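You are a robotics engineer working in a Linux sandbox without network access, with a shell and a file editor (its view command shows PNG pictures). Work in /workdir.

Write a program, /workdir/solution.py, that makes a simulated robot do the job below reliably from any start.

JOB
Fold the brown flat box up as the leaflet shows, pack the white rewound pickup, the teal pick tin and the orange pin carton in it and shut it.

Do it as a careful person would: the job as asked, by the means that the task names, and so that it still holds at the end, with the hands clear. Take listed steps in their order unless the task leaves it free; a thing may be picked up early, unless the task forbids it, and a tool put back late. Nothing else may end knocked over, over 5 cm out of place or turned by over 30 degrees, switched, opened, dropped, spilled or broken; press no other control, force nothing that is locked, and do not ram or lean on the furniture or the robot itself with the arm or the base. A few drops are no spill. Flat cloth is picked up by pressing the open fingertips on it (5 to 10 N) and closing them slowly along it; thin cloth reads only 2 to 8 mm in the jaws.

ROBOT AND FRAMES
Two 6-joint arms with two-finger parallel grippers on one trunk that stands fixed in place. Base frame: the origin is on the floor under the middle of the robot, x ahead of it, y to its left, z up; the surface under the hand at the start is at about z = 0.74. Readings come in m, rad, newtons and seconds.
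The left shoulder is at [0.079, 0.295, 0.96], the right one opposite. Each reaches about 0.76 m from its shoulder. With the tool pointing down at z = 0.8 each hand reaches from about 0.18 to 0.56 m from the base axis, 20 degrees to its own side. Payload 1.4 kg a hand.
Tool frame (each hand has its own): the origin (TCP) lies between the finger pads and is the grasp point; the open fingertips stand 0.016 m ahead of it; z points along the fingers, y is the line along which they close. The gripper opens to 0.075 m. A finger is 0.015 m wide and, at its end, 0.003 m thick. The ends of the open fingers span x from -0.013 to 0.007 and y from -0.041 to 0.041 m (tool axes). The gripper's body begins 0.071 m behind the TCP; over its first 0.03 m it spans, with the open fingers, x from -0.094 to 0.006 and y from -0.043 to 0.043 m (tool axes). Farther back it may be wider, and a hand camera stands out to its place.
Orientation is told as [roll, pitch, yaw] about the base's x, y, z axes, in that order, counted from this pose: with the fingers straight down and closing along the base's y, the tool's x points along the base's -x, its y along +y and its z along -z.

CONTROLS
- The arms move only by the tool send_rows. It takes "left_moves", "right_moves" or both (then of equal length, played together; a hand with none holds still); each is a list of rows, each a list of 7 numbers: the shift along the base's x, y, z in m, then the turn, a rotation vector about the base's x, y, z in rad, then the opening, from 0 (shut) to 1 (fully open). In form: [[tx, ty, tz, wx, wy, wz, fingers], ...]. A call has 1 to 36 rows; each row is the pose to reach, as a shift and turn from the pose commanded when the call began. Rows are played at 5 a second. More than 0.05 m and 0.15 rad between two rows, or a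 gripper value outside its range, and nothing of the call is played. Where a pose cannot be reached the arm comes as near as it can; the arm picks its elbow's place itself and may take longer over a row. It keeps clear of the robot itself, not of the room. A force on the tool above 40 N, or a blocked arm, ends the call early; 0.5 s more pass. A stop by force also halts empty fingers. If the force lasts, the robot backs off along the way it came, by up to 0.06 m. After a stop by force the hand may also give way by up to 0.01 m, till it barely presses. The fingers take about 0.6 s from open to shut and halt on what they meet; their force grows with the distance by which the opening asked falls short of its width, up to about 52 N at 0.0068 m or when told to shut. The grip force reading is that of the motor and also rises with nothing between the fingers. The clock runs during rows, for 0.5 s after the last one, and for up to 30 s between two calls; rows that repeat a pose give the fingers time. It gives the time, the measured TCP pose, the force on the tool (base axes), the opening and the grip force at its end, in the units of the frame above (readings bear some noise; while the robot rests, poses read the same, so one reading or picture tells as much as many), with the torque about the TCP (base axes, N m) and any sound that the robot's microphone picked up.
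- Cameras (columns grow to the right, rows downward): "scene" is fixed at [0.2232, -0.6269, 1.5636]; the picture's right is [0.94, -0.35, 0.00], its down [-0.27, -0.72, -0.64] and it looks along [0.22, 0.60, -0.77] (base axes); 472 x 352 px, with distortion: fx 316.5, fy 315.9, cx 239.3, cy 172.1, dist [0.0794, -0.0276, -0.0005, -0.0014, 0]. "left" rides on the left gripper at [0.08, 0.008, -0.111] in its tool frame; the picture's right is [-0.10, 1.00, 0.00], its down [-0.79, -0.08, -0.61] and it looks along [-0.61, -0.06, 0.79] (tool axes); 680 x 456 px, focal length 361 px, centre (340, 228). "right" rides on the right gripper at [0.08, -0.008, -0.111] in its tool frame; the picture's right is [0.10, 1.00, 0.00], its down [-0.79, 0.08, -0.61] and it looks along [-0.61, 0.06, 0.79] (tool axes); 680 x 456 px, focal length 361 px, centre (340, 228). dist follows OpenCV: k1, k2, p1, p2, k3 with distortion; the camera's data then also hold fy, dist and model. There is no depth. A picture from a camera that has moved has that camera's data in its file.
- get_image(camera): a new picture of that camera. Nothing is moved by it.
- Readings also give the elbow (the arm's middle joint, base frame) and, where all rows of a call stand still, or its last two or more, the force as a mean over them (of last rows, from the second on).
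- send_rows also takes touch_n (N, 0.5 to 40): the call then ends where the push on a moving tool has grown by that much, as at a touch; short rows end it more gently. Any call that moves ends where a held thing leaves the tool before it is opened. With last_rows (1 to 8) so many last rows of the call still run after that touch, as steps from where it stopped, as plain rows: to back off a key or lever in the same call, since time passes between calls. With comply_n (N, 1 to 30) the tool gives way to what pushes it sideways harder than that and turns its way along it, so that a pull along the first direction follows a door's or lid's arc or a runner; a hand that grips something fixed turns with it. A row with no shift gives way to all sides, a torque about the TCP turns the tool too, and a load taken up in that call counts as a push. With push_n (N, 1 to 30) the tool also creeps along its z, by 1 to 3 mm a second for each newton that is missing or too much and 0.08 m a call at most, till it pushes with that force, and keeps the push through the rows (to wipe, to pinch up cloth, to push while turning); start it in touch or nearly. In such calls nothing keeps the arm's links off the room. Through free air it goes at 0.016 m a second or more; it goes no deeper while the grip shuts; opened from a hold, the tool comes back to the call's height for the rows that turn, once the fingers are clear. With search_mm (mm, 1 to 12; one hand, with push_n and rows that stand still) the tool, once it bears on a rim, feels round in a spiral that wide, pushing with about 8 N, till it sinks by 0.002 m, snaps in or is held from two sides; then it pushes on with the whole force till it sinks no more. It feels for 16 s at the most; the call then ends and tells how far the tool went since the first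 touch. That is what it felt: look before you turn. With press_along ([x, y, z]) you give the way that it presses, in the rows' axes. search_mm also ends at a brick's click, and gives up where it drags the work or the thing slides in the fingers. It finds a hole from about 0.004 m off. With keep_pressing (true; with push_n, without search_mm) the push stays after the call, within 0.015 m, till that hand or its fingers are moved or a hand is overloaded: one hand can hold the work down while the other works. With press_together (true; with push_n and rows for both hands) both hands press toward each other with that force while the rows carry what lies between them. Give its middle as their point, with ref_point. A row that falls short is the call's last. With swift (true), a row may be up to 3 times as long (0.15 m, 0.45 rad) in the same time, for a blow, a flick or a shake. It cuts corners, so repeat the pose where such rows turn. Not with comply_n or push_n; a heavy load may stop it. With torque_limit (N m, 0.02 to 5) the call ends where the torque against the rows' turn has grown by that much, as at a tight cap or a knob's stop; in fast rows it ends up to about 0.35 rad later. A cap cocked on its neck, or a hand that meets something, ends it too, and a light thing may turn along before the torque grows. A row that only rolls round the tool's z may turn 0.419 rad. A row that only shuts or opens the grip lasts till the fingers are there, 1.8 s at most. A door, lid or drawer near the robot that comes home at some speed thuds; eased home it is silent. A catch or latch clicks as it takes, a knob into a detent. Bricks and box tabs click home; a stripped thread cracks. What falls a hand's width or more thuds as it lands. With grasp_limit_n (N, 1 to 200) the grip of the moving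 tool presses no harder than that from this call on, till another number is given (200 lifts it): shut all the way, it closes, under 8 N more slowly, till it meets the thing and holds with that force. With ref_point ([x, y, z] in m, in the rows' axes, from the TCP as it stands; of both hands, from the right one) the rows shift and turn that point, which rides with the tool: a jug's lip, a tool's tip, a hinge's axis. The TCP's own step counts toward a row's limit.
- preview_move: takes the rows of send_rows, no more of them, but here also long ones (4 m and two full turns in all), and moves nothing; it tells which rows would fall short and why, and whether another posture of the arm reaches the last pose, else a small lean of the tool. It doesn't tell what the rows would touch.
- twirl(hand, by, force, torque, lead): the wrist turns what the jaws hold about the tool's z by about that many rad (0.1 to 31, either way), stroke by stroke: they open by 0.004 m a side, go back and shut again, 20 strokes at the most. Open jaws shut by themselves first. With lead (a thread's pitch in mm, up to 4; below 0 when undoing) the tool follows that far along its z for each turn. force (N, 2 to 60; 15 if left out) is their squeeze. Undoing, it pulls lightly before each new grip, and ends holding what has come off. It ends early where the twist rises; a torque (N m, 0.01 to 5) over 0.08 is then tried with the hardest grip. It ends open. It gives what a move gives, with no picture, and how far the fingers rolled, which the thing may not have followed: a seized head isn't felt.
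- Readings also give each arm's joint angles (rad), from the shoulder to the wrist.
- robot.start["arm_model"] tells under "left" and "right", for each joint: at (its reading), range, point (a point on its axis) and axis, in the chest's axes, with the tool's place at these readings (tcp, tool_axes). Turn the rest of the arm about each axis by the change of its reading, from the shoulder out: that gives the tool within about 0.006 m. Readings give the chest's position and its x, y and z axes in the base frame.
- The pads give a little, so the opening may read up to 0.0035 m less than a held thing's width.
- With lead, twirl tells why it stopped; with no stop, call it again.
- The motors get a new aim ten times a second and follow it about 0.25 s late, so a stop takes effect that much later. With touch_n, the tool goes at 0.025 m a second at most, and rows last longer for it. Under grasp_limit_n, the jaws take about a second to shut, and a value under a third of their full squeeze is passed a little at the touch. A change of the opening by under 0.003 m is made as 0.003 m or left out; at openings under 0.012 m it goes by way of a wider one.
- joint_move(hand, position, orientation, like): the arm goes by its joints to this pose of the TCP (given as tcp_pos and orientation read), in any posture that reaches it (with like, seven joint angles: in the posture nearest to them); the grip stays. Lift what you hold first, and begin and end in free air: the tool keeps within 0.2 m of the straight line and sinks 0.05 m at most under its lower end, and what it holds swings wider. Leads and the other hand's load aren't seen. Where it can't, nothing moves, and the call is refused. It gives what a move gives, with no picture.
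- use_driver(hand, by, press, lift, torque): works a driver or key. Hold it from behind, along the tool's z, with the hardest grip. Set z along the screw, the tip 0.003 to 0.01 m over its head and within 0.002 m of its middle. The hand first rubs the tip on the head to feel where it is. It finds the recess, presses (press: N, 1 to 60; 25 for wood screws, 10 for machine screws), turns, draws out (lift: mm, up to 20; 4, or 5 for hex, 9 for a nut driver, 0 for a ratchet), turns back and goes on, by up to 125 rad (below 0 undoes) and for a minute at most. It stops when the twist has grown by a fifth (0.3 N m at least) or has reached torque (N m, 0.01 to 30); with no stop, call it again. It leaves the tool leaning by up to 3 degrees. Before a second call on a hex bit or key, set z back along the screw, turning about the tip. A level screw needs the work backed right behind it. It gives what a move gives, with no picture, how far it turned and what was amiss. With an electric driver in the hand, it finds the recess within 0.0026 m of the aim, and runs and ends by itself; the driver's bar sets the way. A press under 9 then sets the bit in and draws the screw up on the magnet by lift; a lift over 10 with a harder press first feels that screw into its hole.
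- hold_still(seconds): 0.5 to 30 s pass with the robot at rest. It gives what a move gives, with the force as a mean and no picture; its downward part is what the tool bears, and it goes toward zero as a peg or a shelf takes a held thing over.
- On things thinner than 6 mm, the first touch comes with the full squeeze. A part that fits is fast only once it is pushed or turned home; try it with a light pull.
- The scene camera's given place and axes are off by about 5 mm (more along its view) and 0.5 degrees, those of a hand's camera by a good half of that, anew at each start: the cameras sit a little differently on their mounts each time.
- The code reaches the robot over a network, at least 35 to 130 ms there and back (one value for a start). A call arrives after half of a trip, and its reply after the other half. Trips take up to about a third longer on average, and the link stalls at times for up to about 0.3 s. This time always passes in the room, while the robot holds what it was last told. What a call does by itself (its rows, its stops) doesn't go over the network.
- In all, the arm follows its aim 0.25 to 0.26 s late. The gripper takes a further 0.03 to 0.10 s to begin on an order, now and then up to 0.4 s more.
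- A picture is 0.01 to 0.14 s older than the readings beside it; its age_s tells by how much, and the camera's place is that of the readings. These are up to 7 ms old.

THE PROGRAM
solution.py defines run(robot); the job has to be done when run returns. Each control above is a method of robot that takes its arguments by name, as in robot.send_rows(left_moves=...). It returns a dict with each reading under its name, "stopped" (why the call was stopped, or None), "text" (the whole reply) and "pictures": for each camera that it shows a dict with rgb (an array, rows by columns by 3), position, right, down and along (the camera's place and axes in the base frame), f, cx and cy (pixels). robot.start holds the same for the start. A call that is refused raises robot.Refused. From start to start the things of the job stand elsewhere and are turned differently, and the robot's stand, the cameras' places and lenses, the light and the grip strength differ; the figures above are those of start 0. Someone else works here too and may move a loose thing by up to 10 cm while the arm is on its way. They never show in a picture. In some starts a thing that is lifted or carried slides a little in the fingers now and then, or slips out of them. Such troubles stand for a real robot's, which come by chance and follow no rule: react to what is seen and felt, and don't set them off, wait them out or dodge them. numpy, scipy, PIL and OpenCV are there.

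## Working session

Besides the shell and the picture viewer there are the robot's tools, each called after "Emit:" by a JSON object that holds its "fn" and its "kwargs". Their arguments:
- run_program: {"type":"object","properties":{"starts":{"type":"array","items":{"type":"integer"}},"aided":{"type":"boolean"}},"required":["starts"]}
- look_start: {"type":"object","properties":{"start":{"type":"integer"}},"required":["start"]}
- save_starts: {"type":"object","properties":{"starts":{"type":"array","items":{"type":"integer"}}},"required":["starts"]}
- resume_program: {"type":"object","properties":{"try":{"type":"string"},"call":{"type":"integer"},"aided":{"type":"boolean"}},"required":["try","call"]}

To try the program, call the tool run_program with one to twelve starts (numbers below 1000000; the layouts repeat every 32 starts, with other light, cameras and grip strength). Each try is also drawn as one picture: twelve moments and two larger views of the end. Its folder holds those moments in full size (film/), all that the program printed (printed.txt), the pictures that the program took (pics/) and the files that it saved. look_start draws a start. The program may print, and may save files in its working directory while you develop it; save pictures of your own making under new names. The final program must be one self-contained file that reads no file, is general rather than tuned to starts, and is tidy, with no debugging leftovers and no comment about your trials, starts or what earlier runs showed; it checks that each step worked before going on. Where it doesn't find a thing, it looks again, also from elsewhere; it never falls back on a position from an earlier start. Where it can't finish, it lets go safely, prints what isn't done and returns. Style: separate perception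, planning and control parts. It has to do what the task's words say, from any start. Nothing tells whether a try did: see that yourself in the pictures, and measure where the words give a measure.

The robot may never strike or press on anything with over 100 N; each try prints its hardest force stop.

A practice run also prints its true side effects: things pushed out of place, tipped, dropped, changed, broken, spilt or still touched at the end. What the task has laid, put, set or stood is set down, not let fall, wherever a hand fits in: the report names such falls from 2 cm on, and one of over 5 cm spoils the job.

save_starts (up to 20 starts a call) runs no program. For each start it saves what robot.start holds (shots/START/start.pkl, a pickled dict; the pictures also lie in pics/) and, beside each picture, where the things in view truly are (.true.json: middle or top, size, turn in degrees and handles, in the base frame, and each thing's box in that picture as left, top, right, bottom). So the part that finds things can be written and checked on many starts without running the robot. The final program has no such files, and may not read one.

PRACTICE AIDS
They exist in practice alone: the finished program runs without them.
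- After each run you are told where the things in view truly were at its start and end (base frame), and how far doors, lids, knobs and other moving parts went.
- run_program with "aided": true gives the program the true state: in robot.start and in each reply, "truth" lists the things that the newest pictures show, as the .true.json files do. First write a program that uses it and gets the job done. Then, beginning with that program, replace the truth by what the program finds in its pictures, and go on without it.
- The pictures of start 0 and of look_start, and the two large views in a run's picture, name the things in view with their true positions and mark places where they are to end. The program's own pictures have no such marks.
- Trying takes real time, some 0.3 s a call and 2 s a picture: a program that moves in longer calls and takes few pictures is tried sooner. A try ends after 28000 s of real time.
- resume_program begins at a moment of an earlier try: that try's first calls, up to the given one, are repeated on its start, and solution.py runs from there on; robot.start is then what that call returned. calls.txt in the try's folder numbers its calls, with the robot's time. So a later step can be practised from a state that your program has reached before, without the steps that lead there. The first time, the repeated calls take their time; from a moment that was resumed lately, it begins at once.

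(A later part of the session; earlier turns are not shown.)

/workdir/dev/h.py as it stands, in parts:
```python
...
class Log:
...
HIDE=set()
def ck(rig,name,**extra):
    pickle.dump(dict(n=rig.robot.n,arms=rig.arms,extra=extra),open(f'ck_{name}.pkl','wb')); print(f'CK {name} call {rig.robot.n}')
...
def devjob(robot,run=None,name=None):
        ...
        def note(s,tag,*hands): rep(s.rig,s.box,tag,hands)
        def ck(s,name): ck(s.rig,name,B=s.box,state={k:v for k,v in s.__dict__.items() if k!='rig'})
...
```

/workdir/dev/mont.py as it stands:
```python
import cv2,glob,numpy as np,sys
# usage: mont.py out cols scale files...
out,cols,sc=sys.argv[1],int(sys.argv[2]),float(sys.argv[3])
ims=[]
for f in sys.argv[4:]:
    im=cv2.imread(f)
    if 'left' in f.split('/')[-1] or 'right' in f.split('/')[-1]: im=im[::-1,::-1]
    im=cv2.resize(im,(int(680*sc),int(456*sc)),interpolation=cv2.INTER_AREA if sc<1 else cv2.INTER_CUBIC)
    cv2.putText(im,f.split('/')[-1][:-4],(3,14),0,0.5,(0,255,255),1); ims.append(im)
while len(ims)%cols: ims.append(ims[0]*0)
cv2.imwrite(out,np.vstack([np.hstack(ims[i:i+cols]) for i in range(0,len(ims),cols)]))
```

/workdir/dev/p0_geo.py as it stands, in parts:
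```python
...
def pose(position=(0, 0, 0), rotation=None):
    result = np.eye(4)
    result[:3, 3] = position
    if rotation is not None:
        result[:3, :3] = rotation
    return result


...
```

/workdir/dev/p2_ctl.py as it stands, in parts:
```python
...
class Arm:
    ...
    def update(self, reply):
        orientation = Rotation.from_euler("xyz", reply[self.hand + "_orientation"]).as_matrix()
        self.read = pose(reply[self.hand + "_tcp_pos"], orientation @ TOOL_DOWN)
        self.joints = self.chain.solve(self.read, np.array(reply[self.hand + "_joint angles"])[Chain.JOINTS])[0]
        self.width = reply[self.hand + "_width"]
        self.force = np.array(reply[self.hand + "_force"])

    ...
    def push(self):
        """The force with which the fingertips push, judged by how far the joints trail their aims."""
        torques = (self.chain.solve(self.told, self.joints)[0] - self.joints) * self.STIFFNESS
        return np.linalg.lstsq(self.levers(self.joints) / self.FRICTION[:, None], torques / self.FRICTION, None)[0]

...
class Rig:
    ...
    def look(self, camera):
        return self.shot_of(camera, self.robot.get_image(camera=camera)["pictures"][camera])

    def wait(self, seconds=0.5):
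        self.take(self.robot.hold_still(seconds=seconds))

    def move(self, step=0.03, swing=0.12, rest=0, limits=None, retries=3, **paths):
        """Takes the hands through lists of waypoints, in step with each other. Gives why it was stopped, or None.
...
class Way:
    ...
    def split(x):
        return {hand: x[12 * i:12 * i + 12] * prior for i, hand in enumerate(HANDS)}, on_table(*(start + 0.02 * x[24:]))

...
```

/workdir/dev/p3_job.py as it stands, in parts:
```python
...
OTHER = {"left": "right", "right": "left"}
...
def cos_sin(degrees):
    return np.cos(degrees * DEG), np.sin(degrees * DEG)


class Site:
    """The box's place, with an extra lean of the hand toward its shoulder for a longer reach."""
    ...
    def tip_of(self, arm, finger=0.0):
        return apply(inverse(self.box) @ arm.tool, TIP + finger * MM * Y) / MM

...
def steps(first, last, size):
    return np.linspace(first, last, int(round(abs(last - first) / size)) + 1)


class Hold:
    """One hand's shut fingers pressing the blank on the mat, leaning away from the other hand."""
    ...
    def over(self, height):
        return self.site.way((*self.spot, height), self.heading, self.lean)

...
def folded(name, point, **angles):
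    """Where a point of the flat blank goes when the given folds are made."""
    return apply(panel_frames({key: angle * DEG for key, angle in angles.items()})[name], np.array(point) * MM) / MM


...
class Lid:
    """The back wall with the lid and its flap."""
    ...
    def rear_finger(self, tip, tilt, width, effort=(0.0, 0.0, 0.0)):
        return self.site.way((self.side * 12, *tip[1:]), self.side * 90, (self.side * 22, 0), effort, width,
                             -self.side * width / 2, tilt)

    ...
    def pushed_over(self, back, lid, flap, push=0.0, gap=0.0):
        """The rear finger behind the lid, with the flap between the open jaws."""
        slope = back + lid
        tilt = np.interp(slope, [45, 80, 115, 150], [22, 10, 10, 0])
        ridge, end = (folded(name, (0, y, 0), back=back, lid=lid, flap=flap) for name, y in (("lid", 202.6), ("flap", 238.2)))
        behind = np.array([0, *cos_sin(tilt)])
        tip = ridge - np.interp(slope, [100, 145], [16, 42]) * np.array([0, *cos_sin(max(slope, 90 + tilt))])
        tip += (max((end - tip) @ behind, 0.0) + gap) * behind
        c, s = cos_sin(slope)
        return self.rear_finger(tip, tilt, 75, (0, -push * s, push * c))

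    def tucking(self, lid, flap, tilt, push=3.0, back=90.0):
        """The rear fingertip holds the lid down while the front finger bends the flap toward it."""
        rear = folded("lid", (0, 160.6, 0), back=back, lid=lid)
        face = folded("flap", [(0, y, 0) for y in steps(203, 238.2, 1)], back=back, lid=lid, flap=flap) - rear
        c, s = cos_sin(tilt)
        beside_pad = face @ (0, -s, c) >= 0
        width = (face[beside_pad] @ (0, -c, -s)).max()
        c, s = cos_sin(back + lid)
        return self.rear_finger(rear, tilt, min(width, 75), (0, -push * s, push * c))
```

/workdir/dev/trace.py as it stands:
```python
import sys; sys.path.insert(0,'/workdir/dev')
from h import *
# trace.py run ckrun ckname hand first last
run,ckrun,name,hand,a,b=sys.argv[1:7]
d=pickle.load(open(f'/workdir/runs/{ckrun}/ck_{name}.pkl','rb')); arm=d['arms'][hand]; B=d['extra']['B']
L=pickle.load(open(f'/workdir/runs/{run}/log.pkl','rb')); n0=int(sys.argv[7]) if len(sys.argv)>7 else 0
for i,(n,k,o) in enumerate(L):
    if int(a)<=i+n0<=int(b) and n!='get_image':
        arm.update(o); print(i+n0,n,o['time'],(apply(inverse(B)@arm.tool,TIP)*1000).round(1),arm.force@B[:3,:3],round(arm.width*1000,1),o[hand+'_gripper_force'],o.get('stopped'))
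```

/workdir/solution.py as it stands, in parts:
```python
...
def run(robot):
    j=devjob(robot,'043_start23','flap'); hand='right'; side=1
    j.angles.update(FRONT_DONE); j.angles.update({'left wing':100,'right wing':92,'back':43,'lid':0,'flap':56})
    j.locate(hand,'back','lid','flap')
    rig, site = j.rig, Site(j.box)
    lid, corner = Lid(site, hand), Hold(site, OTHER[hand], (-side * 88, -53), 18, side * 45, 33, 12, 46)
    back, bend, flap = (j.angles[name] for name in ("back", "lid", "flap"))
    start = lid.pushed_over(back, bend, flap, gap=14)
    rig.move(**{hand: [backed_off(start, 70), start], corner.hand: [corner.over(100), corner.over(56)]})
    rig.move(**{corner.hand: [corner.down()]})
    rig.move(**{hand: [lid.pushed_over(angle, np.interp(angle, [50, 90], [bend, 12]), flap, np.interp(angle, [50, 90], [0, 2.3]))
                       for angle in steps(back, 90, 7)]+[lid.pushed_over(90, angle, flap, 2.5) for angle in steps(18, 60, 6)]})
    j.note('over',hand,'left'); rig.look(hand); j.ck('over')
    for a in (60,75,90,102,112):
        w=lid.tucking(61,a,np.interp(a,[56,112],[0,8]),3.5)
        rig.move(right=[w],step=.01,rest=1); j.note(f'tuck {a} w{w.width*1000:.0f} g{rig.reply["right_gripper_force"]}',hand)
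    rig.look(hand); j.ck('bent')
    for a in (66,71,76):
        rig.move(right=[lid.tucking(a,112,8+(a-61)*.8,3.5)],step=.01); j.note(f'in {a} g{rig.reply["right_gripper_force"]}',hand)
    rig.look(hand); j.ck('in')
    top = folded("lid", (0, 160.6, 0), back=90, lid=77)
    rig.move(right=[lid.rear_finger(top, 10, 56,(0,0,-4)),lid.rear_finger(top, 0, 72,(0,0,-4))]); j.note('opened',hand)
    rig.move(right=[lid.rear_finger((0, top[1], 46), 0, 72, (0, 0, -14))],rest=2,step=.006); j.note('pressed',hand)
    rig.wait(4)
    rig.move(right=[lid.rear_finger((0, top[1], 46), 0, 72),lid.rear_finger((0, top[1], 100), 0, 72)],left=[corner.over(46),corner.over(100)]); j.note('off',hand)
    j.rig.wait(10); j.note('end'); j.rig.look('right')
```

Emit:
{"fn": "resume_program", "kwargs": {"try": "043_start23", "call": 129, "aided": true}}

```text
start 23: the program ran to its end; ended at 406 s after 21 calls; force stops 0; side effects: flat box lid is still touched; picture: runs/047_start23/film.png
truly, at the start (base frame, m): brown flat box middle [0.388, -0.02, 0.741], turned -92.0 degrees; white rewound pickup middle [0.276, 0.185, 0.749], turned 19.0 degrees; brown flat box inside top [0.39, -0.02, 0.743], turned -92.0 degrees; teal pick tin middle [0.32, -0.238, 0.748], turned 25.0 degrees; orange pin carton middle [0.537, -0.254, 0.748], turned -43.0 degrees; brown flat box left front ear middle [0.311, 0.1, 0.741], turned to -0.0 degrees (shut 90.0, open 0.0); brown flat box inner wall middle [0.261, -0.016, 0.741], turned to -0.0 degrees (shut 90.0, open 0.0); brown flat box wall top middle [0.285, -0.017, 0.741], turned to -0.0 degrees (shut 90.0, open 0.0); brown flat box front wall middle [0.31, -0.018, 0.741], turned to -0.0 degrees (shut 90.0, open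 0.0); brown flat box left side middle [0.392, 0.098, 0.741], turned to 0.0 degrees (shut 90.0, open 0.0); brown flat box right front ear middle [0.304, -0.136, 0.741], turned to -0.0 degrees (shut 90.0, open 0.0); brown flat box right side middle [0.384, -0.138, 0.741], turned to 0.0 degrees (shut 90.0, open 0.0); brown flat box left back ear middle [0.469, 0.095, 0.741], turned to 0.0 degrees (shut 90.0, open 0.0); brown flat box back wall middle [0.466, -0.023, 0.741], turned to -0.0 degrees (shut 90.0, open 0.0); brown flat box right back ear middle [0.462, -0.14, 0.741], turned to 0.0 degrees (shut 90.0, open 0.0); small valve middle [0.358, -0.379, 0.778], turned -90.0 degrees
truly, at the end (base frame, m): brown flat box middle [0.356, -0.021, 0.741], turned -98.0 degrees; white rewound pickup middle [0.276, 0.185, 0.749], turned 19.0 degrees; brown flat box inside top [0.357, -0.021, 0.743], turned -98.0 degrees; teal pick tin middle [0.32, -0.238, 0.748], turned 25.0 degrees; orange pin carton middle [0.537, -0.254, 0.748], turned -43.0 degrees; brown flat box lid flap middle [0.355, -0.021, 0.871], turned to 31.9 degrees (shut 90.0, open 0.0); brown flat box lid middle [0.4, -0.027, 0.822], turned to 61.1 degrees (shut 90.0, open 0.0); brown flat box right lid wing middle [0.374, -0.116, 0.815], turned to 90.9 degrees (shut 90.0, open 0.0); brown flat box wall top middle [0.303, -0.014, 0.785], turned to 88.2 degrees (shut 90.0, open 0.0); brown flat box left front ear middle [0.312, 0.055, 0.763], turned to 89.5 degrees (shut 90.0, open 0.0); brown flat box left side middle [0.368, 0.075, 0.763], turned to 89.9 degrees (shut 90.0, open 0.0); brown flat box inner wall middle [0.306, -0.014, 0.764], turned to 90.8 degrees (shut 90.0, open 0.0); brown flat box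 front wall middle [0.299, -0.013, 0.763], turned to 89.3 degrees (shut 90.0, open 0.0); brown flat box back wall middle [0.421, -0.03, 0.761], turned to 64.5 degrees (shut 90.0, open 0.0); brown flat box right side middle [0.343, -0.117, 0.763], turned to 89.7 degrees (shut 90.0, open 0.0); brown flat box right back ear middle [0.4, -0.1, 0.763], turned to 87.7 degrees (shut 90.0, open 0.0)
truly, parts that move: brown flat box left front ear turns from 90 (shut) to 0 (open) degrees: -0 at the start, -0 to 91 on the way, 89.5 at the end; brown flat box inner wall turns from 90 (shut) to 0 (open) degrees: -0 at the start, -0 to 98 on the way, 90.8 at the end; brown flat box wall top turns from 90 (shut) to 0 (open) degrees: -0 at the start, -0 to 88.2 on the way, 88.2 at the end; brown flat box front wall turns from 90 (shut) to 0 (open) degrees: -0 at the start, -0 to 90.8 on the way, 89.3 at the end; brown flat box left side turns from 90 (shut) to 0 (open) degrees: 0 at the start, 0 to 89.9 on the way, 89.9 at the end; brown flat box right front ear turns from 90 (shut) to 0 (open) degrees: -0 at the start, -0 to -0 on the way, -0 at the end; brown flat box right side turns from 90 (shut) to 0 (open) degrees: 0 at the start, 0 to 89.7 on the way, 89.7 at the end; brown flat box left back ear turns from 90 (shut) to 0 (open) degrees: 0 at the start, 0 to 85.8 on the way, 85.3 at the end
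  fit 198 0.8 [2.3 0.3 0.7] -0.0 {'back': 42, 'lid': -3, 'flap': 62}
[133] over: BW=91 lid=61 flap=55 lw=101 rw=91 box[388, -24, 741] -91 t0 |r tip[12.2, -34.7, 75.4] P[0.3, -1.2, -0.6] w72 |l tip[-93.2, -61.5, 39.3] P[-0.4, 0.3, -16.9] w0
CK over call 134
[135] tuck 60 w69 g0.1: BW=91 lid=64 flap=55 lw=101 rw=91 box[388, -24, 741] -91 t0 |r tip[11.9, -35.0, 73.6] P[1.0, -0.9, -1.1] w68
[136] tuck 75 w61 g0.0: BW=91 lid=67 flap=56 lw=101 rw=91 box[388, -25, 741] -91 t0 |r tip[12.4, -33.6, 70.7] P[1.1, -0.2, -0.7] w61
[137] tuck 90 w52 g0.0: BW=91 lid=70 flap=58 lw=101 rw=91 box[388, -25, 741] -91 t0 |r tip[13.2, -32.7, 68.5] P[0.9, 0.2, -0.2] w52
[138] tuck 102 w47 g0.2: BW=90 lid=72 flap=62 lw=101 rw=91 box[388, -25, 741] -91 t0 |r tip[14.2, -32.5, 67.3] P[0.2, 1.3, -1.7] w47
[139] tuck 112 w42 g0.3: BW=90 lid=73 flap=63 lw=101 rw=91 box[388, -25, 741] -91 t0 |r tip[14.3, -31.9, 66.7] P[0.2, 1.4, -1.7] w42
CK bent call 140
[141] in 66 g0.4: BW=89 lid=78 flap=63 lw=101 rw=91 box[388, -25, 741] -91 t0 |r tip[14.7, -33.0, 59.2] P[1.2, 0.8, 0.6] w42
[142] in 71 g0.6: BW=90 lid=82 flap=54 lw=101 rw=91 box[388, -25, 741] -91 t0 |r tip[15.2, -35.8, 53.4] P[-0.4, 2.1, -3.2] w42
[143] in 76 g0.0: BW=90 lid=82 flap=53 lw=101 rw=91 box[388, -25, 741] -91 t0 |r tip[15.9, -36.8, 51.6] P[-3.7, 8.1, -15.4] w42
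CK in call 144
[145] opened: BW=89 lid=80 flap=54 lw=101 rw=91 box[388, -25, 741] -91 t0 |r tip[14.3, -38.1, 56.6] P[0.6, -1.4, 1.3] w72
[146] pressed: BW=87 lid=90 flap=12 lw=101 rw=91 box[388, -25, 741] -91 t0 |r tip[16.4, -38.0, 43.5] P[-1.1, -0.9, -12.0] w72
[148] off: BW=68 lid=61 flap=32 lw=101 rw=91 box[359, -22, 741] -97 t0 |r tip[12.6, -36.7, 99.1] P[-0.5, -0.5, 0.5] w72
[149] end: BW=64 lid=61 flap=32 lw=101 rw=91 box[356, -21, 741] -98 t0
```

```bash
cd /workdir/dev; python - <<'E'
s=open('p3_job.py').read()
old=s[s.index("    def tucking(self"):]
new='''    def tucking(self, lid, flap, push=2.0, overlap=14.0, most_tilt=24.0):
        """The rear fingertip holds the lid down while the front pad takes the flap's free edge along its arc."""
        rear = folded("lid", (0, 160.6, 0), back=90, lid=lid)
        face = folded("flap", [(0, y, 0) for y in steps(203, 238.2, 1)], back=90, lid=lid, flap=flap) - rear
        _, behind, above = face[-1]
        tilt = min((np.arcsin(overlap / np.hypot(behind, above)) - np.arctan2(above, -behind)) / DEG, most_tilt)
        c, s = cos_sin(tilt)
        width = (face[face @ (0, -s, c) >= 0] @ (0, -c, -s)).max()
        c, s = cos_sin(90 + lid)
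        return self.rear_finger(rear, tilt, min(width, 75), (0, -push * s, push * c))
'''
s=s.replace(old,new)
s=s.replace("np.interp(slope, [100, 145], [16, 42])","np.interp(slope, [100, 138], [16, 42])").replace("[45, 80, 115, 150], [22, 10, 10, 0]","[45, 80, 115, 138], [22, 10, 10, -3]")
open('p3_job.py','w').write(s)
s=open('../solution.py').read()
a=s.index("steps(18, 60, 6)"); s=s.replace("steps(18, 60, 6)","steps(18, 48, 6)")
old=s[s.index("    for a in (60,75"):s.index("    rig.look(hand); j.ck('in')")]
new='''    for aa in ((50,58),(66,74),(82,90),(98,104),(108,112)):
        ws=[lid.tucking(48,a,2.2) for a in aa]
        rig.move(right=ws,step=.01,rest=1); j.note(f'tuck {aa[-1]} w{ws[-1].width*1000:.0f} g{rig.reply["right_gripper_force"]}',hand)
    rig.look(hand); j.ck('bent')
    for aa in ((52,56,60),(64,68),(72,76)):
        rig.move(right=[lid.tucking(a,112,3) for a in aa],step=.01); j.note(f'in {aa[-1]} g{rig.reply["right_gripper_force"]}',hand)
'''
s=s.replace(old,new)
open('../solution.py','w').write(s)
E
python -c "
from h import *
from p3_job import *
l=Lid(Site(np.eye(4)),'right')
def t(w): z=w.pose[:3,2]; return round(np.degrees(np.arctan2(z[1],-z[2])),1), round(w.width*1000,1)
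print(t(l.pushed_over(90,48,56)))
for a in (50,60,75,90,102,112): print(a,t(l.tucking(48,a)))
for a in (56,66,71,76): print(a,t(l.tucking(a,112)))
"
```

```text
(np.float64(-3.0), 75.0)
50 (np.float64(-7.9), np.float64(70.3))
60 (np.float64(-2.9), np.float64(67.3))
75 (np.float64(4.7), np.float64(61.9))
90 (np.float64(12.6), np.float64(55.4))
102 (np.float64(19.3), np.float64(49.5))
112 (np.float64(24.0), np.float64(44.3))
56 (np.float64(24.0), np.float64(45.7))
66 (np.float64(24.0), np.float64(45.3))
71 (np.float64(24.0), np.float64(43.7))
76 (np.float64(24.0), np.float64(42.5))
```

Emit:
{"fn": "resume_program", "kwargs": {"try": "043_start23", "call": 129, "aided": true}}

```text
start 23: the program ran to its end; ended at 415 s after 26 calls; force stops 0; side effects: flat box lid is still touched; picture: runs/048_start23/film.png
truly, at the start (base frame, m): brown flat box middle [0.388, -0.02, 0.741], turned -92.0 degrees; white rewound pickup middle [0.276, 0.185, 0.749], turned 19.0 degrees; brown flat box inside top [0.39, -0.02, 0.743], turned -92.0 degrees; teal pick tin middle [0.32, -0.238, 0.748], turned 25.0 degrees; orange pin carton middle [0.537, -0.254, 0.748], turned -43.0 degrees; brown flat box left front ear middle [0.311, 0.1, 0.741], turned to -0.0 degrees (shut 90.0, open 0.0); brown flat box inner wall middle [0.261, -0.016, 0.741], turned to -0.0 degrees (shut 90.0, open 0.0); brown flat box wall top middle [0.285, -0.017, 0.741], turned to -0.0 degrees (shut 90.0, open 0.0); brown flat box front wall middle [0.31, -0.018, 0.741], turned to -0.0 degrees (shut 90.0, open 0.0); brown flat box left side middle [0.392, 0.098, 0.741], turned to 0.0 degrees (shut 90.0, open 0.0); brown flat box right front ear middle [0.304, -0.136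, 0.741], turned to -0.0 degrees (shut 90.0, open 0.0); brown flat box right side middle [0.384, -0.138, 0.741], turned to 0.0 degrees (shut 90.0, open 0.0); brown flat box left back ear middle [0.469, 0.095, 0.741], turned to 0.0 degrees (shut 90.0, open 0.0); brown flat box back wall middle [0.466, -0.023, 0.741], turned to -0.0 degrees (shut 90.0, open 0.0); brown flat box right back ear middle [0.462, -0.14, 0.741], turned to 0.0 degrees (shut 90.0, open 0.0); small valve middle [0.358, -0.379, 0.778], turned -90.0 degrees
truly, at the end (base frame, m): brown flat box middle [0.3, -0.016, 0.742], turned -103.0 degrees; white rewound pickup middle [0.276, 0.185, 0.749], turned 19.0 degrees; brown flat box inside top [0.301, -0.016, 0.743], turned -103.0 degrees; teal pick tin middle [0.32, -0.238, 0.748], turned 25.0 degrees; orange pin carton middle [0.537, -0.254, 0.748], turned -43.0 degrees; brown flat box lid flap middle [0.367, -0.032, 0.887], turned to 64.8 degrees (shut 90.0, open 0.0); brown flat box lid middle [0.381, -0.035, 0.828], turned to 34.7 degrees (shut 90.0, open 0.0); brown flat box right lid wing middle [0.345, -0.121, 0.831], turned to 89.9 degrees (shut 90.0, open 0.0); brown flat box left side middle [0.321, 0.078, 0.763], turned to 89.9 degrees (shut 90.0, open 0.0); brown flat box back wall middle [0.367, -0.032, 0.759], turned to 53.8 degrees (shut 90.0, open 0.0); brown flat box left back ear middle [0.369, 0.042, 0.763], turned to 87.0 degrees (shut 90.0, open 0.0); brown flat box right back ear middle [0.336, -0.099, 0.763], turned to 86.8 degrees (shut 90.0, open 0.0); brown flat box left front ear middle [0.263, 0.064, 0.763], turned to 89.5 degrees (shut 90.0, open 0.0); brown flat box wall top middle [0.247, -0.004, 0.784], turned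 to 91.2 degrees (shut 90.0, open 0.0); brown flat box right side middle [0.278, -0.11, 0.763], turned to 89.7 degrees (shut 90.0, open 0.0); brown flat box inner wall middle [0.251, -0.004, 0.763], turned to 87.9 degrees (shut 90.0, open 0.0)
truly, parts that move: brown flat box left front ear turns from 90 (shut) to 0 (open) degrees: -0 at the start, -0 to 90.1 on the way, 89.5 at the end; brown flat box inner wall turns from 90 (shut) to 0 (open) degrees: -0 at the start, -0 to 98 on the way, 87.9 at the end; brown flat box wall top turns from 90 (shut) to 0 (open) degrees: -0 at the start, -0 to 91.2 on the way, 91.2 at the end; brown flat box front wall turns from 90 (shut) to 0 (open) degrees: -0 at the start, -0 to 90.6 on the way, 89.3 at the end; brown flat box left side turns from 90 (shut) to 0 (open) degrees: 0 at the start, 0 to 89.9 on the way, 89.9 at the end; brown flat box right front ear turns from 90 (shut) to 0 (open) degrees: -0 at the start, -0 to 89.5 on the way, 89.5 at the end; brown flat box right side turns from 90 (shut) to 0 (open) degrees: 0 at the start, 0 to 89.7 on the way, 89.7 at the end; brown flat box left back ear turns from 90 (shut) to 0 (open) degrees: 0 at the start, 0 to 87.1 on the way, 87 at the end
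  fit 202 0.81 [2.4 0.5 0.8] 0.0 {'back': 42, 'lid': -3, 'flap': 62}
[133] over: BW=91 lid=48 flap=55 lw=101 rw=91 box[388, -24, 741] -91 t0 |r tip[11.7, -25.6, 88.3] P[0.4, -1.5, -1.6] w72 |l tip[-93.5, -60.7, 38.8] P[-1.0, 0.0, -15.9] w0
CK over call 134
[135] tuck 58 w68 g1.8: BW=91 lid=49 flap=57 lw=101 rw=91 box[388, -25, 741] -91 t0 |r tip[10.8, -24.1, 88.6] P[0.7, -0.5, -1.8] w68
[136] tuck 74 w62 g2.2: BW=91 lid=50 flap=72 lw=101 rw=91 box[388, -25, 741] -91 t0 |r tip[11.2, -22.3, 83.1] P[1.0, -0.7, -0.5] w62
   resumed 2
[138] tuck 90 w55 g3.8: BW=91 lid=50 flap=90 lw=101 rw=91 box[389, -26, 741] -91 t0 |r tip[12.1, -17.5, 78.9] P[0.1, -0.9, -1.1] w55
   resumed 2
[140] tuck 104 w48 g3.8: BW=90 lid=51 flap=104 lw=101 rw=91 box[389, -26, 741] -91 t0 |r tip[12.0, -13.0, 76.1] P[0.6, -1.7, 0.0] w48
   resumed 2
[142] tuck 112 w44 g4.5: BW=91 lid=48 flap=111 lw=101 rw=91 box[389, -26, 741] -91 t0 |r tip[11.8, -11.1, 76.0] P[0.2, -1.1, -1.5] w44
CK bent call 143
[144] in 60 g7.9: BW=88 lid=53 flap=106 lw=101 rw=91 box[389, -26, 741] -91 t0 |r tip[11.8, -11.4, 71.0] P[-0.6, -2.6, -3.9] w46
[145] in 68 g10.0: BW=81 lid=63 flap=106 lw=101 rw=91 box[389, -25, 741] -91 t0 |r tip[11.2, -8.1, 67.4] P[-0.8, -4.3, -3.6] w46
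   resumed 1
[147] in 76 g13.2: BW=76 lid=61 flap=59 lw=101 rw=91 box[389, -24, 741] -91 t0 |r tip[8.7, 3.4, 65.1] P[2.7, -15.1, 5.5] w45
CK in call 148
[149] opened: BW=79 lid=63 flap=40 lw=101 rw=90 box[389, -23, 742] -91 t0 |r tip[7.5, -11.3, 63.0] P[0.7, -7.1, 0.8] w74
[150] pressed: BW=76 lid=62 flap=83 lw=101 rw=90 box[389, -23, 742] -91 t1 |r tip[8.7, 2.8, 44.6] P[3.6, -13.3, 4.5] w73
   resumed 6
[153] off: BW=54 lid=35 flap=65 lw=101 rw=90 box[300, -16, 741] -103 t0 |r tip[12.2, -38.0, 99.6] P[-0.1, 0.3, -0.2] w71
[154] end: BW=54 lid=35 flap=65 lw=101 rw=90 box[300, -16, 742] -103 t0
```

```bash
cd /workdir/dev; python - <<'E'
s=open('p3_job.py').read()
s=s.replace("def tucking(self, lid, flap, push=2.0, overlap","def tucking(self, lid, flap, push=(1.6, 1.5), overlap")
s=s.replace('''        c, s = cos_sin(90 + lid)
        return self.rear_finger(rear, tilt, min(width, 75), (0, -push * s, push * c))''','''        return self.rear_finger(rear, tilt, min(width, 75), (0, -push[0], -push[1]))''')
open('p3_job.py','w').write(s)
E
cat > /workdir/solution.py <<'E'
import sys; sys.path.insert(0,'/workdir/dev')
from h import *
from p3_job import *
HIDE.update('LS RS lfe rfe lbe rbe FW top IW lw rw'.split())
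@main
def run(robot):
    j=devjob(robot,'048_start23','bent'); hand='right'; side=1
    rig, site = j.rig, Site(j.box)
    lid, corner = Lid(site, hand), Hold(site, OTHER[hand], (-side * 88, -53), 18, side * 45, 33, 12, 46)
    for aa,f in (((49,52),(5,7)),((56,60),(5,9)),((64,68),(4,8)),((72,76),(3,6))):
        rig.move(right=[lid.tucking(a,116,f,most_tilt=22) for a in aa],step=.01); j.note(f'in {aa[-1]} g{rig.reply["right_gripper_force"]}',hand)
    rig.look(hand); j.ck('in')
    top = folded("lid", (0, 160.6, 0), back=90, lid=77)
    rig.move(right=[lid.rear_finger(top, 14, 52,(0,-2,-5)),lid.rear_finger(top, 0, 72,(0,-2,-6))]); j.note('opened',hand)
    rig.move(right=[lid.rear_finger((0, top[1], 46), 0, 72, (0, -3, -14))],rest=2,step=.006); j.note('pressed',hand)
    rig.wait(4)
    rig.move(right=[lid.rear_finger((0, top[1], 46), 0, 72),lid.rear_finger((0, top[1], 100), 0, 72)],left=[corner.over(46),corner.over(100)]); j.note('off',hand)
    j.rig.wait(10); j.note('end'); j.rig.look('right')
E
```

```text
(no output)
```

Emit:
{"fn": "resume_program", "kwargs": {"try": "048_start23", "call": 143, "aided": true}}

```text
start 23: the program ran to its end; ended at 412 s after 11 calls; force stops 0; side effects: flat box lid is still touched; flat box flap is still touched; picture: runs/049_start23/film.png
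truly, at the start (base frame, m): brown flat box middle [0.388, -0.02, 0.741], turned -92.0 degrees; white rewound pickup middle [0.276, 0.185, 0.749], turned 19.0 degrees; brown flat box inside top [0.39, -0.02, 0.743], turned -92.0 degrees; teal pick tin middle [0.32, -0.238, 0.748], turned 25.0 degrees; orange pin carton middle [0.537, -0.254, 0.748], turned -43.0 degrees; brown flat box left front ear middle [0.311, 0.1, 0.741], turned to -0.0 degrees (shut 90.0, open 0.0); brown flat box inner wall middle [0.261, -0.016, 0.741], turned to -0.0 degrees (shut 90.0, open 0.0); brown flat box wall top middle [0.285, -0.017, 0.741], turned to -0.0 degrees (shut 90.0, open 0.0); brown flat box front wall middle [0.31, -0.018, 0.741], turned to -0.0 degrees (shut 90.0, open 0.0); brown flat box left side middle [0.392, 0.098, 0.741], turned to 0.0 degrees (shut 90.0, open 0.0); brown flat box right front ear middle [0.304, -0.136, 0.741], turned to -0.0 degrees (shut 90.0, open 0.0); brown flat box right side middle [0.384, -0.138, 0.741], turned to 0.0 degrees (shut 90.0, open 0.0); brown flat box left back ear middle [0.469, 0.095, 0.741], turned to 0.0 degrees (shut 90.0, open 0.0); brown flat box back wall middle [0.466, -0.023, 0.741], turned to -0.0 degrees (shut 90.0, open 0.0); brown flat box right back ear middle [0.462, -0.14, 0.741], turned to 0.0 degrees (shut 90.0, open 0.0); small valve middle [0.358, -0.379, 0.778], turned -90.0 degrees
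truly, at the end (base frame, m): brown flat box middle [0.314, -0.057, 0.742], turned -83.0 degrees; white rewound pickup middle [0.276, 0.185, 0.749], turned 19.0 degrees; brown flat box inside top [0.316, -0.056, 0.743], turned -83.0 degrees; teal pick tin middle [0.32, -0.238, 0.748], turned 25.0 degrees; orange pin carton middle [0.537, -0.254, 0.748], turned -43.0 degrees; brown flat box lid flap middle [0.361, -0.051, 0.882], turned to 65.3 degrees (shut 90.0, open 0.0); brown flat box lid middle [0.387, -0.048, 0.827], turned to 47.4 degrees (shut 90.0, open 0.0); brown flat box back wall middle [0.383, -0.048, 0.759], turned to 53.0 degrees (shut 90.0, open 0.0); brown flat box right lid wing middle [0.383, -0.141, 0.826], turned to 90.1 degrees (shut 90.0, open 0.0); brown flat box left back ear middle [0.359, 0.022, 0.764], turned to 86.4 degrees (shut 90.0, open 0.0); brown flat box wall top middle [0.261, -0.063, 0.785], turned to 91.2 degrees (shut 90.0, open 0.0); brown flat box right back ear middle [0.377, -0.121, 0.763], turned to 86.7 degrees (shut 90.0, open 0.0); brown flat box inner wall middle [0.265, -0.063, 0.764], turned to 87.8 degrees (shut 90.0, open 0.0); brown flat box front wall middle [0.258, -0.064, 0.764], turned to 89.3 degrees (shut 90.0, open 0.0); brown flat box left side middle [0.302, 0.039, 0.764], turned to 89.2 degrees (shut 90.0, open 0.0); brown flat box left front ear middle [0.252, 0.006, 0.764], turned to 89.5 degrees (shut 90.0, open 0.0)
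truly, parts that move: brown flat box left front ear turns from 90 (shut) to 0 (open) degrees: -0 at the start, -0 to 90.1 on the way, 89.5 at the end; brown flat box inner wall turns from 90 (shut) to 0 (open) degrees: -0 at the start, -0 to 98 on the way, 87.8 at the end; brown flat box wall top turns from 90 (shut) to 0 (open) degrees: -0 at the start, -0 to 91.3 on the way, 91.2 at the end; brown flat box front wall turns from 90 (shut) to 0 (open) degrees: -0 at the start, -0 to 90.6 on the way, 89.3 at the end; brown flat box left side turns from 90 (shut) to 0 (open) degrees: 0 at the start, 0 to 90 on the way, 89.2 at the end; brown flat box right front ear turns from 90 (shut) to 0 (open) degrees: -0 at the start, -0 to 89.5 on the way, 89.5 at the end; brown flat box right side turns from 90 (shut) to 0 (open) degrees: 0 at the start, 0 to 89.7 on the way, 89.7 at the end; brown flat box left back ear turns from 90 (shut) to 0 (open) degrees: 0 at the start, 0 to 86.4 on the way, 86.4 at the end
[144] in 52 g12.2: BW=88 lid=52 flap=108 box[389, -26, 741] -91 t0 |r tip[13.8, -12.5, 72.0] P[0.9, -7.5, -2.6] w45
[145] in 60 g15.8: BW=82 lid=62 flap=107 box[389, -26, 741] -91 t0 |r tip[13.2, -11.0, 67.7] P[1.2, -10.5, -2.6] w46
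[146] in 68 g14.1: BW=80 lid=64 flap=110 box[389, -25, 741] -91 t0 |r tip[12.8, -8.3, 65.9] P[-0.0, -9.8, -5.1] w44
[147] in 76 g7.2: BW=80 lid=65 flap=122 box[389, -25, 741] -91 t0 |r tip[12.1, -3.9, 62.8] P[-1.1, -8.9, -5.3] w41
CK in call 148
[149] opened: BW=85 lid=78 flap=92 box[369, -27, 741] -91 t0 |r tip[13.1, -36.4, 55.8] P[0.4, -3.3, -0.9] w72
[150] pressed: BW=86 lid=84 flap=92 box[369, -27, 741] -91 t0 |r tip[17.0, -41.7, 42.9] P[-0.7, -3.4, -11.2] w72
[152] off: BW=54 lid=48 flap=66 box[315, -56, 742] -83 t0 |r tip[14.7, -38.2, 97.0] P[-0.2, -0.6, 3.0] w72
[153] end: BW=53 lid=47 flap=65 box[314, -57, 742] -83 t0
```

```bash
cat > /workdir/solution.py <<'E'
import sys; sys.path.insert(0,'/workdir/dev')
from h import *
from p3_job import *
HIDE.update('LS RS lfe rfe FW top IW'.split())
@main
def run(robot):
    j=devjob(robot,'049_start23','in'); hand='right'; side=1
    rig, site = j.rig, Site(j.box); lid=Lid(site,hand)
    top = folded("lid", (0, 160.6, 0), back=90, lid=77)
    rig.move(right=[lid.rear_finger(top, 14, 52,(0,-2,-5)),lid.rear_finger(top, 0, 72,(0,-2,-6))]); j.note('opened',hand,'left')
    j.box=pose((robot.truth['']['centre'][0]-.389,0,0))@j.box
    rig, site = j.rig, Site(j.box); lid=Lid(site,hand)
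    rig.look(hand)
    p=site.tip_of(rig.arms[hand],-36); print(p)
    rig.move(right=[lid.rear_finger((0,p[1],55),0,75,(0,-1,-5))]); j.note('wide',hand)
    rig.move(right=[lid.rear_finger((0,p[1]-2,50),-12,75,(0,-2,-10))]); j.note('p1',hand)
    rig.move(right=[lid.rear_finger((0,p[1]-2,46),-12,75,(0,-2,-22))],rest=2); j.note('p2',hand)
    rig.look(hand); j.ck('pressed')
    rig.wait(6); j.note('held')
    for z,f in ((46,-6),(46,0),(50,0),(55,0),(62,0),(75,0)):
        rig.move(right=[lid.rear_finger((0,p[1]-2,z),-12,75,(0,0,f))]); j.note(f'up{z}',hand)
    j.rig.wait(10); j.note('end'); j.rig.look('right')
E
```

```text
(no output)
```

Emit:
{"fn": "resume_program", "kwargs": {"try": "049_start23", "call": 148, "aided": true}}

```text
start 23: the program ran to its end; ended at 421 s after 15 calls; force stops 0; side effects: none; picture: runs/050_start23/film.png
truly, at the start (base frame, m): brown flat box middle [0.388, -0.02, 0.741], turned -92.0 degrees; white rewound pickup middle [0.276, 0.185, 0.749], turned 19.0 degrees; brown flat box inside top [0.39, -0.02, 0.743], turned -92.0 degrees; teal pick tin middle [0.32, -0.238, 0.748], turned 25.0 degrees; orange pin carton middle [0.537, -0.254, 0.748], turned -43.0 degrees; brown flat box left front ear middle [0.311, 0.1, 0.741], turned to -0.0 degrees (shut 90.0, open 0.0); brown flat box inner wall middle [0.261, -0.016, 0.741], turned to -0.0 degrees (shut 90.0, open 0.0); brown flat box wall top middle [0.285, -0.017, 0.741], turned to -0.0 degrees (shut 90.0, open 0.0); brown flat box front wall middle [0.31, -0.018, 0.741], turned to -0.0 degrees (shut 90.0, open 0.0); brown flat box left side middle [0.392, 0.098, 0.741], turned to 0.0 degrees (shut 90.0, open 0.0); brown flat box right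 front ear middle [0.304, -0.136, 0.741], turned to -0.0 degrees (shut 90.0, open 0.0); brown flat box right side middle [0.384, -0.138, 0.741], turned to 0.0 degrees (shut 90.0, open 0.0); brown flat box left back ear middle [0.469, 0.095, 0.741], turned to 0.0 degrees (shut 90.0, open 0.0); brown flat box back wall middle [0.466, -0.023, 0.741], turned to -0.0 degrees (shut 90.0, open 0.0); brown flat box right back ear middle [0.462, -0.14, 0.741], turned to 0.0 degrees (shut 90.0, open 0.0); small valve middle [0.358, -0.379, 0.778], turned -90.0 degrees
truly, at the end (base frame, m): brown flat box middle [0.364, -0.031, 0.741], turned -93.0 degrees; white rewound pickup middle [0.276, 0.185, 0.749], turned 19.0 degrees; orange pin carton middle [0.537, -0.254, 0.748], turned -43.0 degrees; brown flat box left lid wing middle [0.373, 0.058, 0.778], turned to 100.2 degrees (shut 90.0, open 0.0); brown flat box lid middle [0.373, -0.031, 0.792], turned to 84.9 degrees (shut 90.0, open 0.0); brown flat box left side middle [0.37, 0.066, 0.763], turned to 89.3 degrees (shut 90.0, open 0.0); brown flat box lid flap middle [0.32, -0.028, 0.783], turned to 91.4 degrees (shut 90.0, open 0.0); brown flat box wall top middle [0.311, -0.027, 0.784], turned to 91.4 degrees (shut 90.0, open 0.0); brown flat box inner wall middle [0.315, -0.028, 0.763], turned to 87.6 degrees (shut 90.0, open 0.0); brown flat box front wall middle [0.307, -0.027, 0.763], turned to 89.3 degrees (shut 90.0, open 0.0); brown flat box left back ear middle [0.422, 0.039, 0.763], turned to 89.2 degrees (shut 90.0, open 0.0); brown flat box back wall middle [0.422, -0.034, 0.763], turned to 86.2 degrees (shut 90.0, open 0.0); brown flat box right side middle [0.358, -0.127, 0.763], turned to 89.7 degrees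 (shut 90.0, open 0.0); brown flat box right back ear middle [0.413, -0.106, 0.763], turned to 89.3 degrees (shut 90.0, open 0.0); white power plug middle [0.377, 0.326, 0.745], turned 90.0 degrees; white power lead middle [0.266, 0.35, 0.742]
truly, parts that move: brown flat box left front ear turns from 90 (shut) to 0 (open) degrees: -0 at the start, -0 to -0 on the way, -0 at the end; brown flat box inner wall turns from 90 (shut) to 0 (open) degrees: -0 at the start, -0 to 87.9 on the way, 87.6 at the end; brown flat box wall top turns from 90 (shut) to 0 (open) degrees: -0 at the start, -0 to 91.5 on the way, 91.4 at the end; brown flat box front wall turns from 90 (shut) to 0 (open) degrees: -0 at the start, -0 to 89.3 on the way, 89.3 at the end; brown flat box left side turns from 90 (shut) to 0 (open) degrees: 0 at the start, 0 to 90 on the way, 89.3 at the end; brown flat box right front ear turns from 90 (shut) to 0 (open) degrees: -0 at the start, -0 to 89.5 on the way, 89.5 at the end; brown flat box right side turns from 90 (shut) to 0 (open) degrees: 0 at the start, 0 to 89.7 on the way, 89.7 at the end; brown flat box left back ear turns from 90 (shut) to 0 (open) degrees: 0 at the start, 0 to 90 on the way, 89.2 at the end
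[149] opened: rbe=89 BW=86 lid=80 flap=93 lw=101 rw=90 box[364, -30, 741] -93 t0 |r tip[14.8, -39.3, 54.6] P[1.1, -2.8, 0.5] w72 |l tip[-86.0, -56.3, 47.8] P[-0.9, -0.2, -20.8] w0
[14.6 21.7 54.6]
[151] wide: lbe=89 rbe=89 BW=86 lid=81 flap=92 lw=102 rw=90 box[364, -30, 741] -93 t0 |r tip[14.1, -13.9, 53.4] P[-0.7, -1.2, -4.5] w72
[152] p1: lbe=89 rbe=89 BW=86 lid=85 flap=91 lw=101 rw=90 box[364, -30, 741] -93 t0 |r tip[14.9, -15.8, 56.8] P[-0.7, -2.4, -9.3] w75
[153] p2: lbe=89 rbe=89 BW=86 lid=86 flap=91 lw=101 rw=90 box[364, -30, 741] -93 t0 |r tip[18.5, -17.7, 49.1] P[-0.2, -2.0, -17.8] w74
CK pressed call 154
[155] held: lbe=89 rbe=89 BW=86 lid=86 flap=91 lw=100 box[364, -30, 741] -93 t0
[156] up46: lbe=89 rbe=89 BW=86 lid=86 flap=91 lw=100 box[364, -30, 741] -93 t0 |r tip[13.8, -14.4, 56.7] P[-2.1, -0.9, -9.8] w75
[157] up46: lbe=89 rbe=89 BW=86 lid=86 flap=91 lw=100 box[364, -30, 741] -93 t0 |r tip[13.0, -14.3, 58.3] P[-2.2, -0.9, -5.8] w75
[158] up50: lbe=89 rbe=89 BW=86 lid=86 flap=91 lw=100 box[364, -30, 741] -93 t0 |r tip[13.2, -14.0, 59.1] P[-1.3, -0.7, -2.5] w75
[159] up55: lbe=89 rbe=89 BW=86 lid=85 flap=91 lw=100 box[364, -30, 741] -93 t0 |r tip[12.9, -17.5, 61.8] P[-0.6, 0.2, 0.2] w75
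[160] up62: lbe=89 rbe=89 BW=86 lid=85 flap=91 lw=100 box[364, -30, 741] -93 t0 |r tip[12.9, -17.4, 68.5] P[-0.7, 0.3, -0.1] w75
[161] up75: lbe=89 rbe=89 BW=86 lid=85 flap=91 lw=100 box[364, -31, 741] -93 t0 |r tip[13.5, -18.4, 80.9] P[-0.4, 0.5, 1.0] w75
[162] end: lbe=89 rbe=89 BW=86 lid=85 flap=91 lw=100 box[364, -31, 741] -93 t0
```

```bash
cd /workdir/runs/050_start23; ls pics film; python ../../dev/mont.py /workdir/tmp/m.png 2 0.9 pics/*_right.png film/11*.png
```

```text
film:
00_387s.png
01_387s.png
02_387s.png
03_407s.png
04_407s.png
05_407s.png
06_407s.png
07_407s.png
08_407s.png
09_421s.png
10_421s.png
11_421s.png

pics:
195_right.json
195_right.png
197_right.json
197_right.png
201_right.json
201_right.png
211_right.json
211_right.png
```

View /workdir/tmp/m.png

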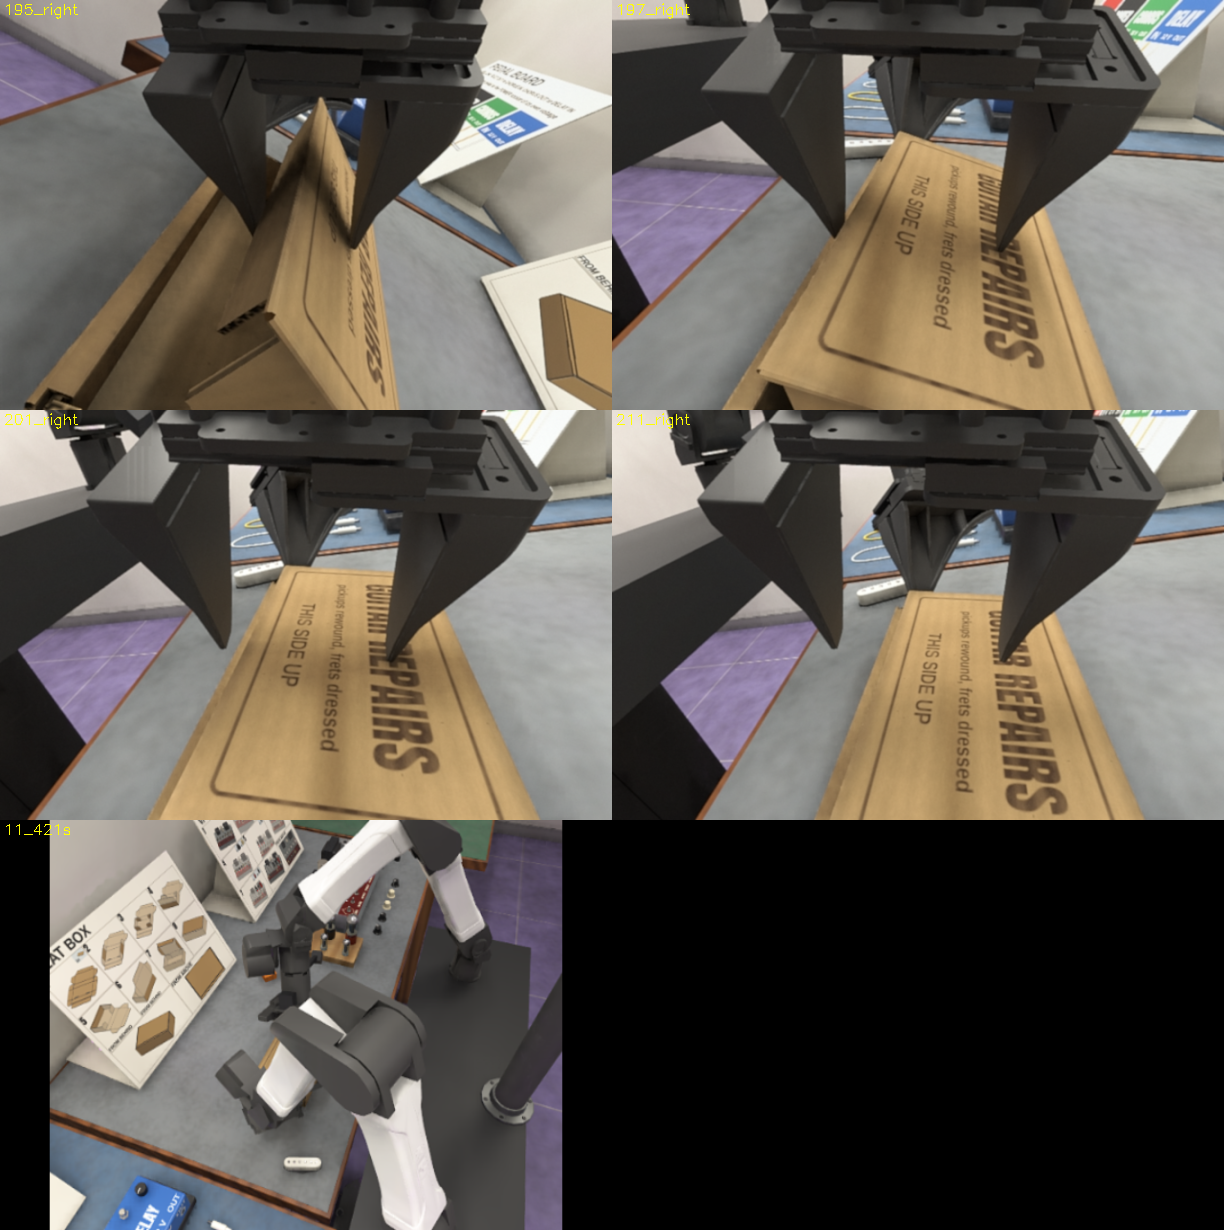

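```bash
cd /workdir; python dev/trace.py 050_start23 049_start23 in left 148 162 148; python - <<'E'
import cv2
ims=[cv2.resize(cv2.imread(f'/workdir/runs/050_start23/pics/{n}_right.png')[::-1,::-1][100:260,180:420],None,fx=2.5,fy=2.5,interpolation=cv2.INTER_CUBIC) for n in (201,211)]
import numpy as np
cv2.imwrite('/workdir/tmp/m.png',np.hstack(ims))
E
```

```text
148 start 391.2 [-85.9 -56.1  47.9] [-0.4 -0.1 -0.3] 0.0 44.5 None
149 send_rows 393.0 [-86.  -56.3  47.8] [-0.7 -0.5  0.3] 0.0 44.2 None
151 send_rows 394.0 [-86.4 -56.8  47.5] [0.3 0.3 0.2] 0.0 44.0 None
152 send_rows 395.7 [-88.1 -57.3  45.6] [-0.  -1.1 -0.4] 0.0 44.0 None
153 send_rows 397.3 [-88.5 -57.1  45.2] [-1.5  0.2  0.1] 0.0 44.5 None
155 hold_still 404.1 [-88.6 -57.1  45.1] [-1.3  0.   0.5] 0.0 44.3 None
156 send_rows 405.7 [-88.4 -57.3  45.4] [-1.7 -1.   1.5] 0.0 43.9 None
157 send_rows 406.7 [-88.3 -57.5  45.5] [-2.1 -0.5  1.5] 0.0 44.3 None
158 send_rows 407.5 [-88.3 -57.6  45.6] [-2.3 -0.8  1.6] 0.0 45.0 None
159 send_rows 408.3 [-88.1 -57.6  45.8] [-0.5 -0.7  0.9] 0.0 45.0 None
160 send_rows 409.1 [-88.  -57.6  45.9] [-0.4 -0.5  0.5] 0.0 43.7 None
161 send_rows 409.9 [-88.  -57.6  45.9] [-0.9 -1.1  1.3] 0.0 44.1 None
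162 hold_still 420.4 [-87.8 -57.4  46.1] [-0.8  1.2  0.1] 0.0 44.5 None
```

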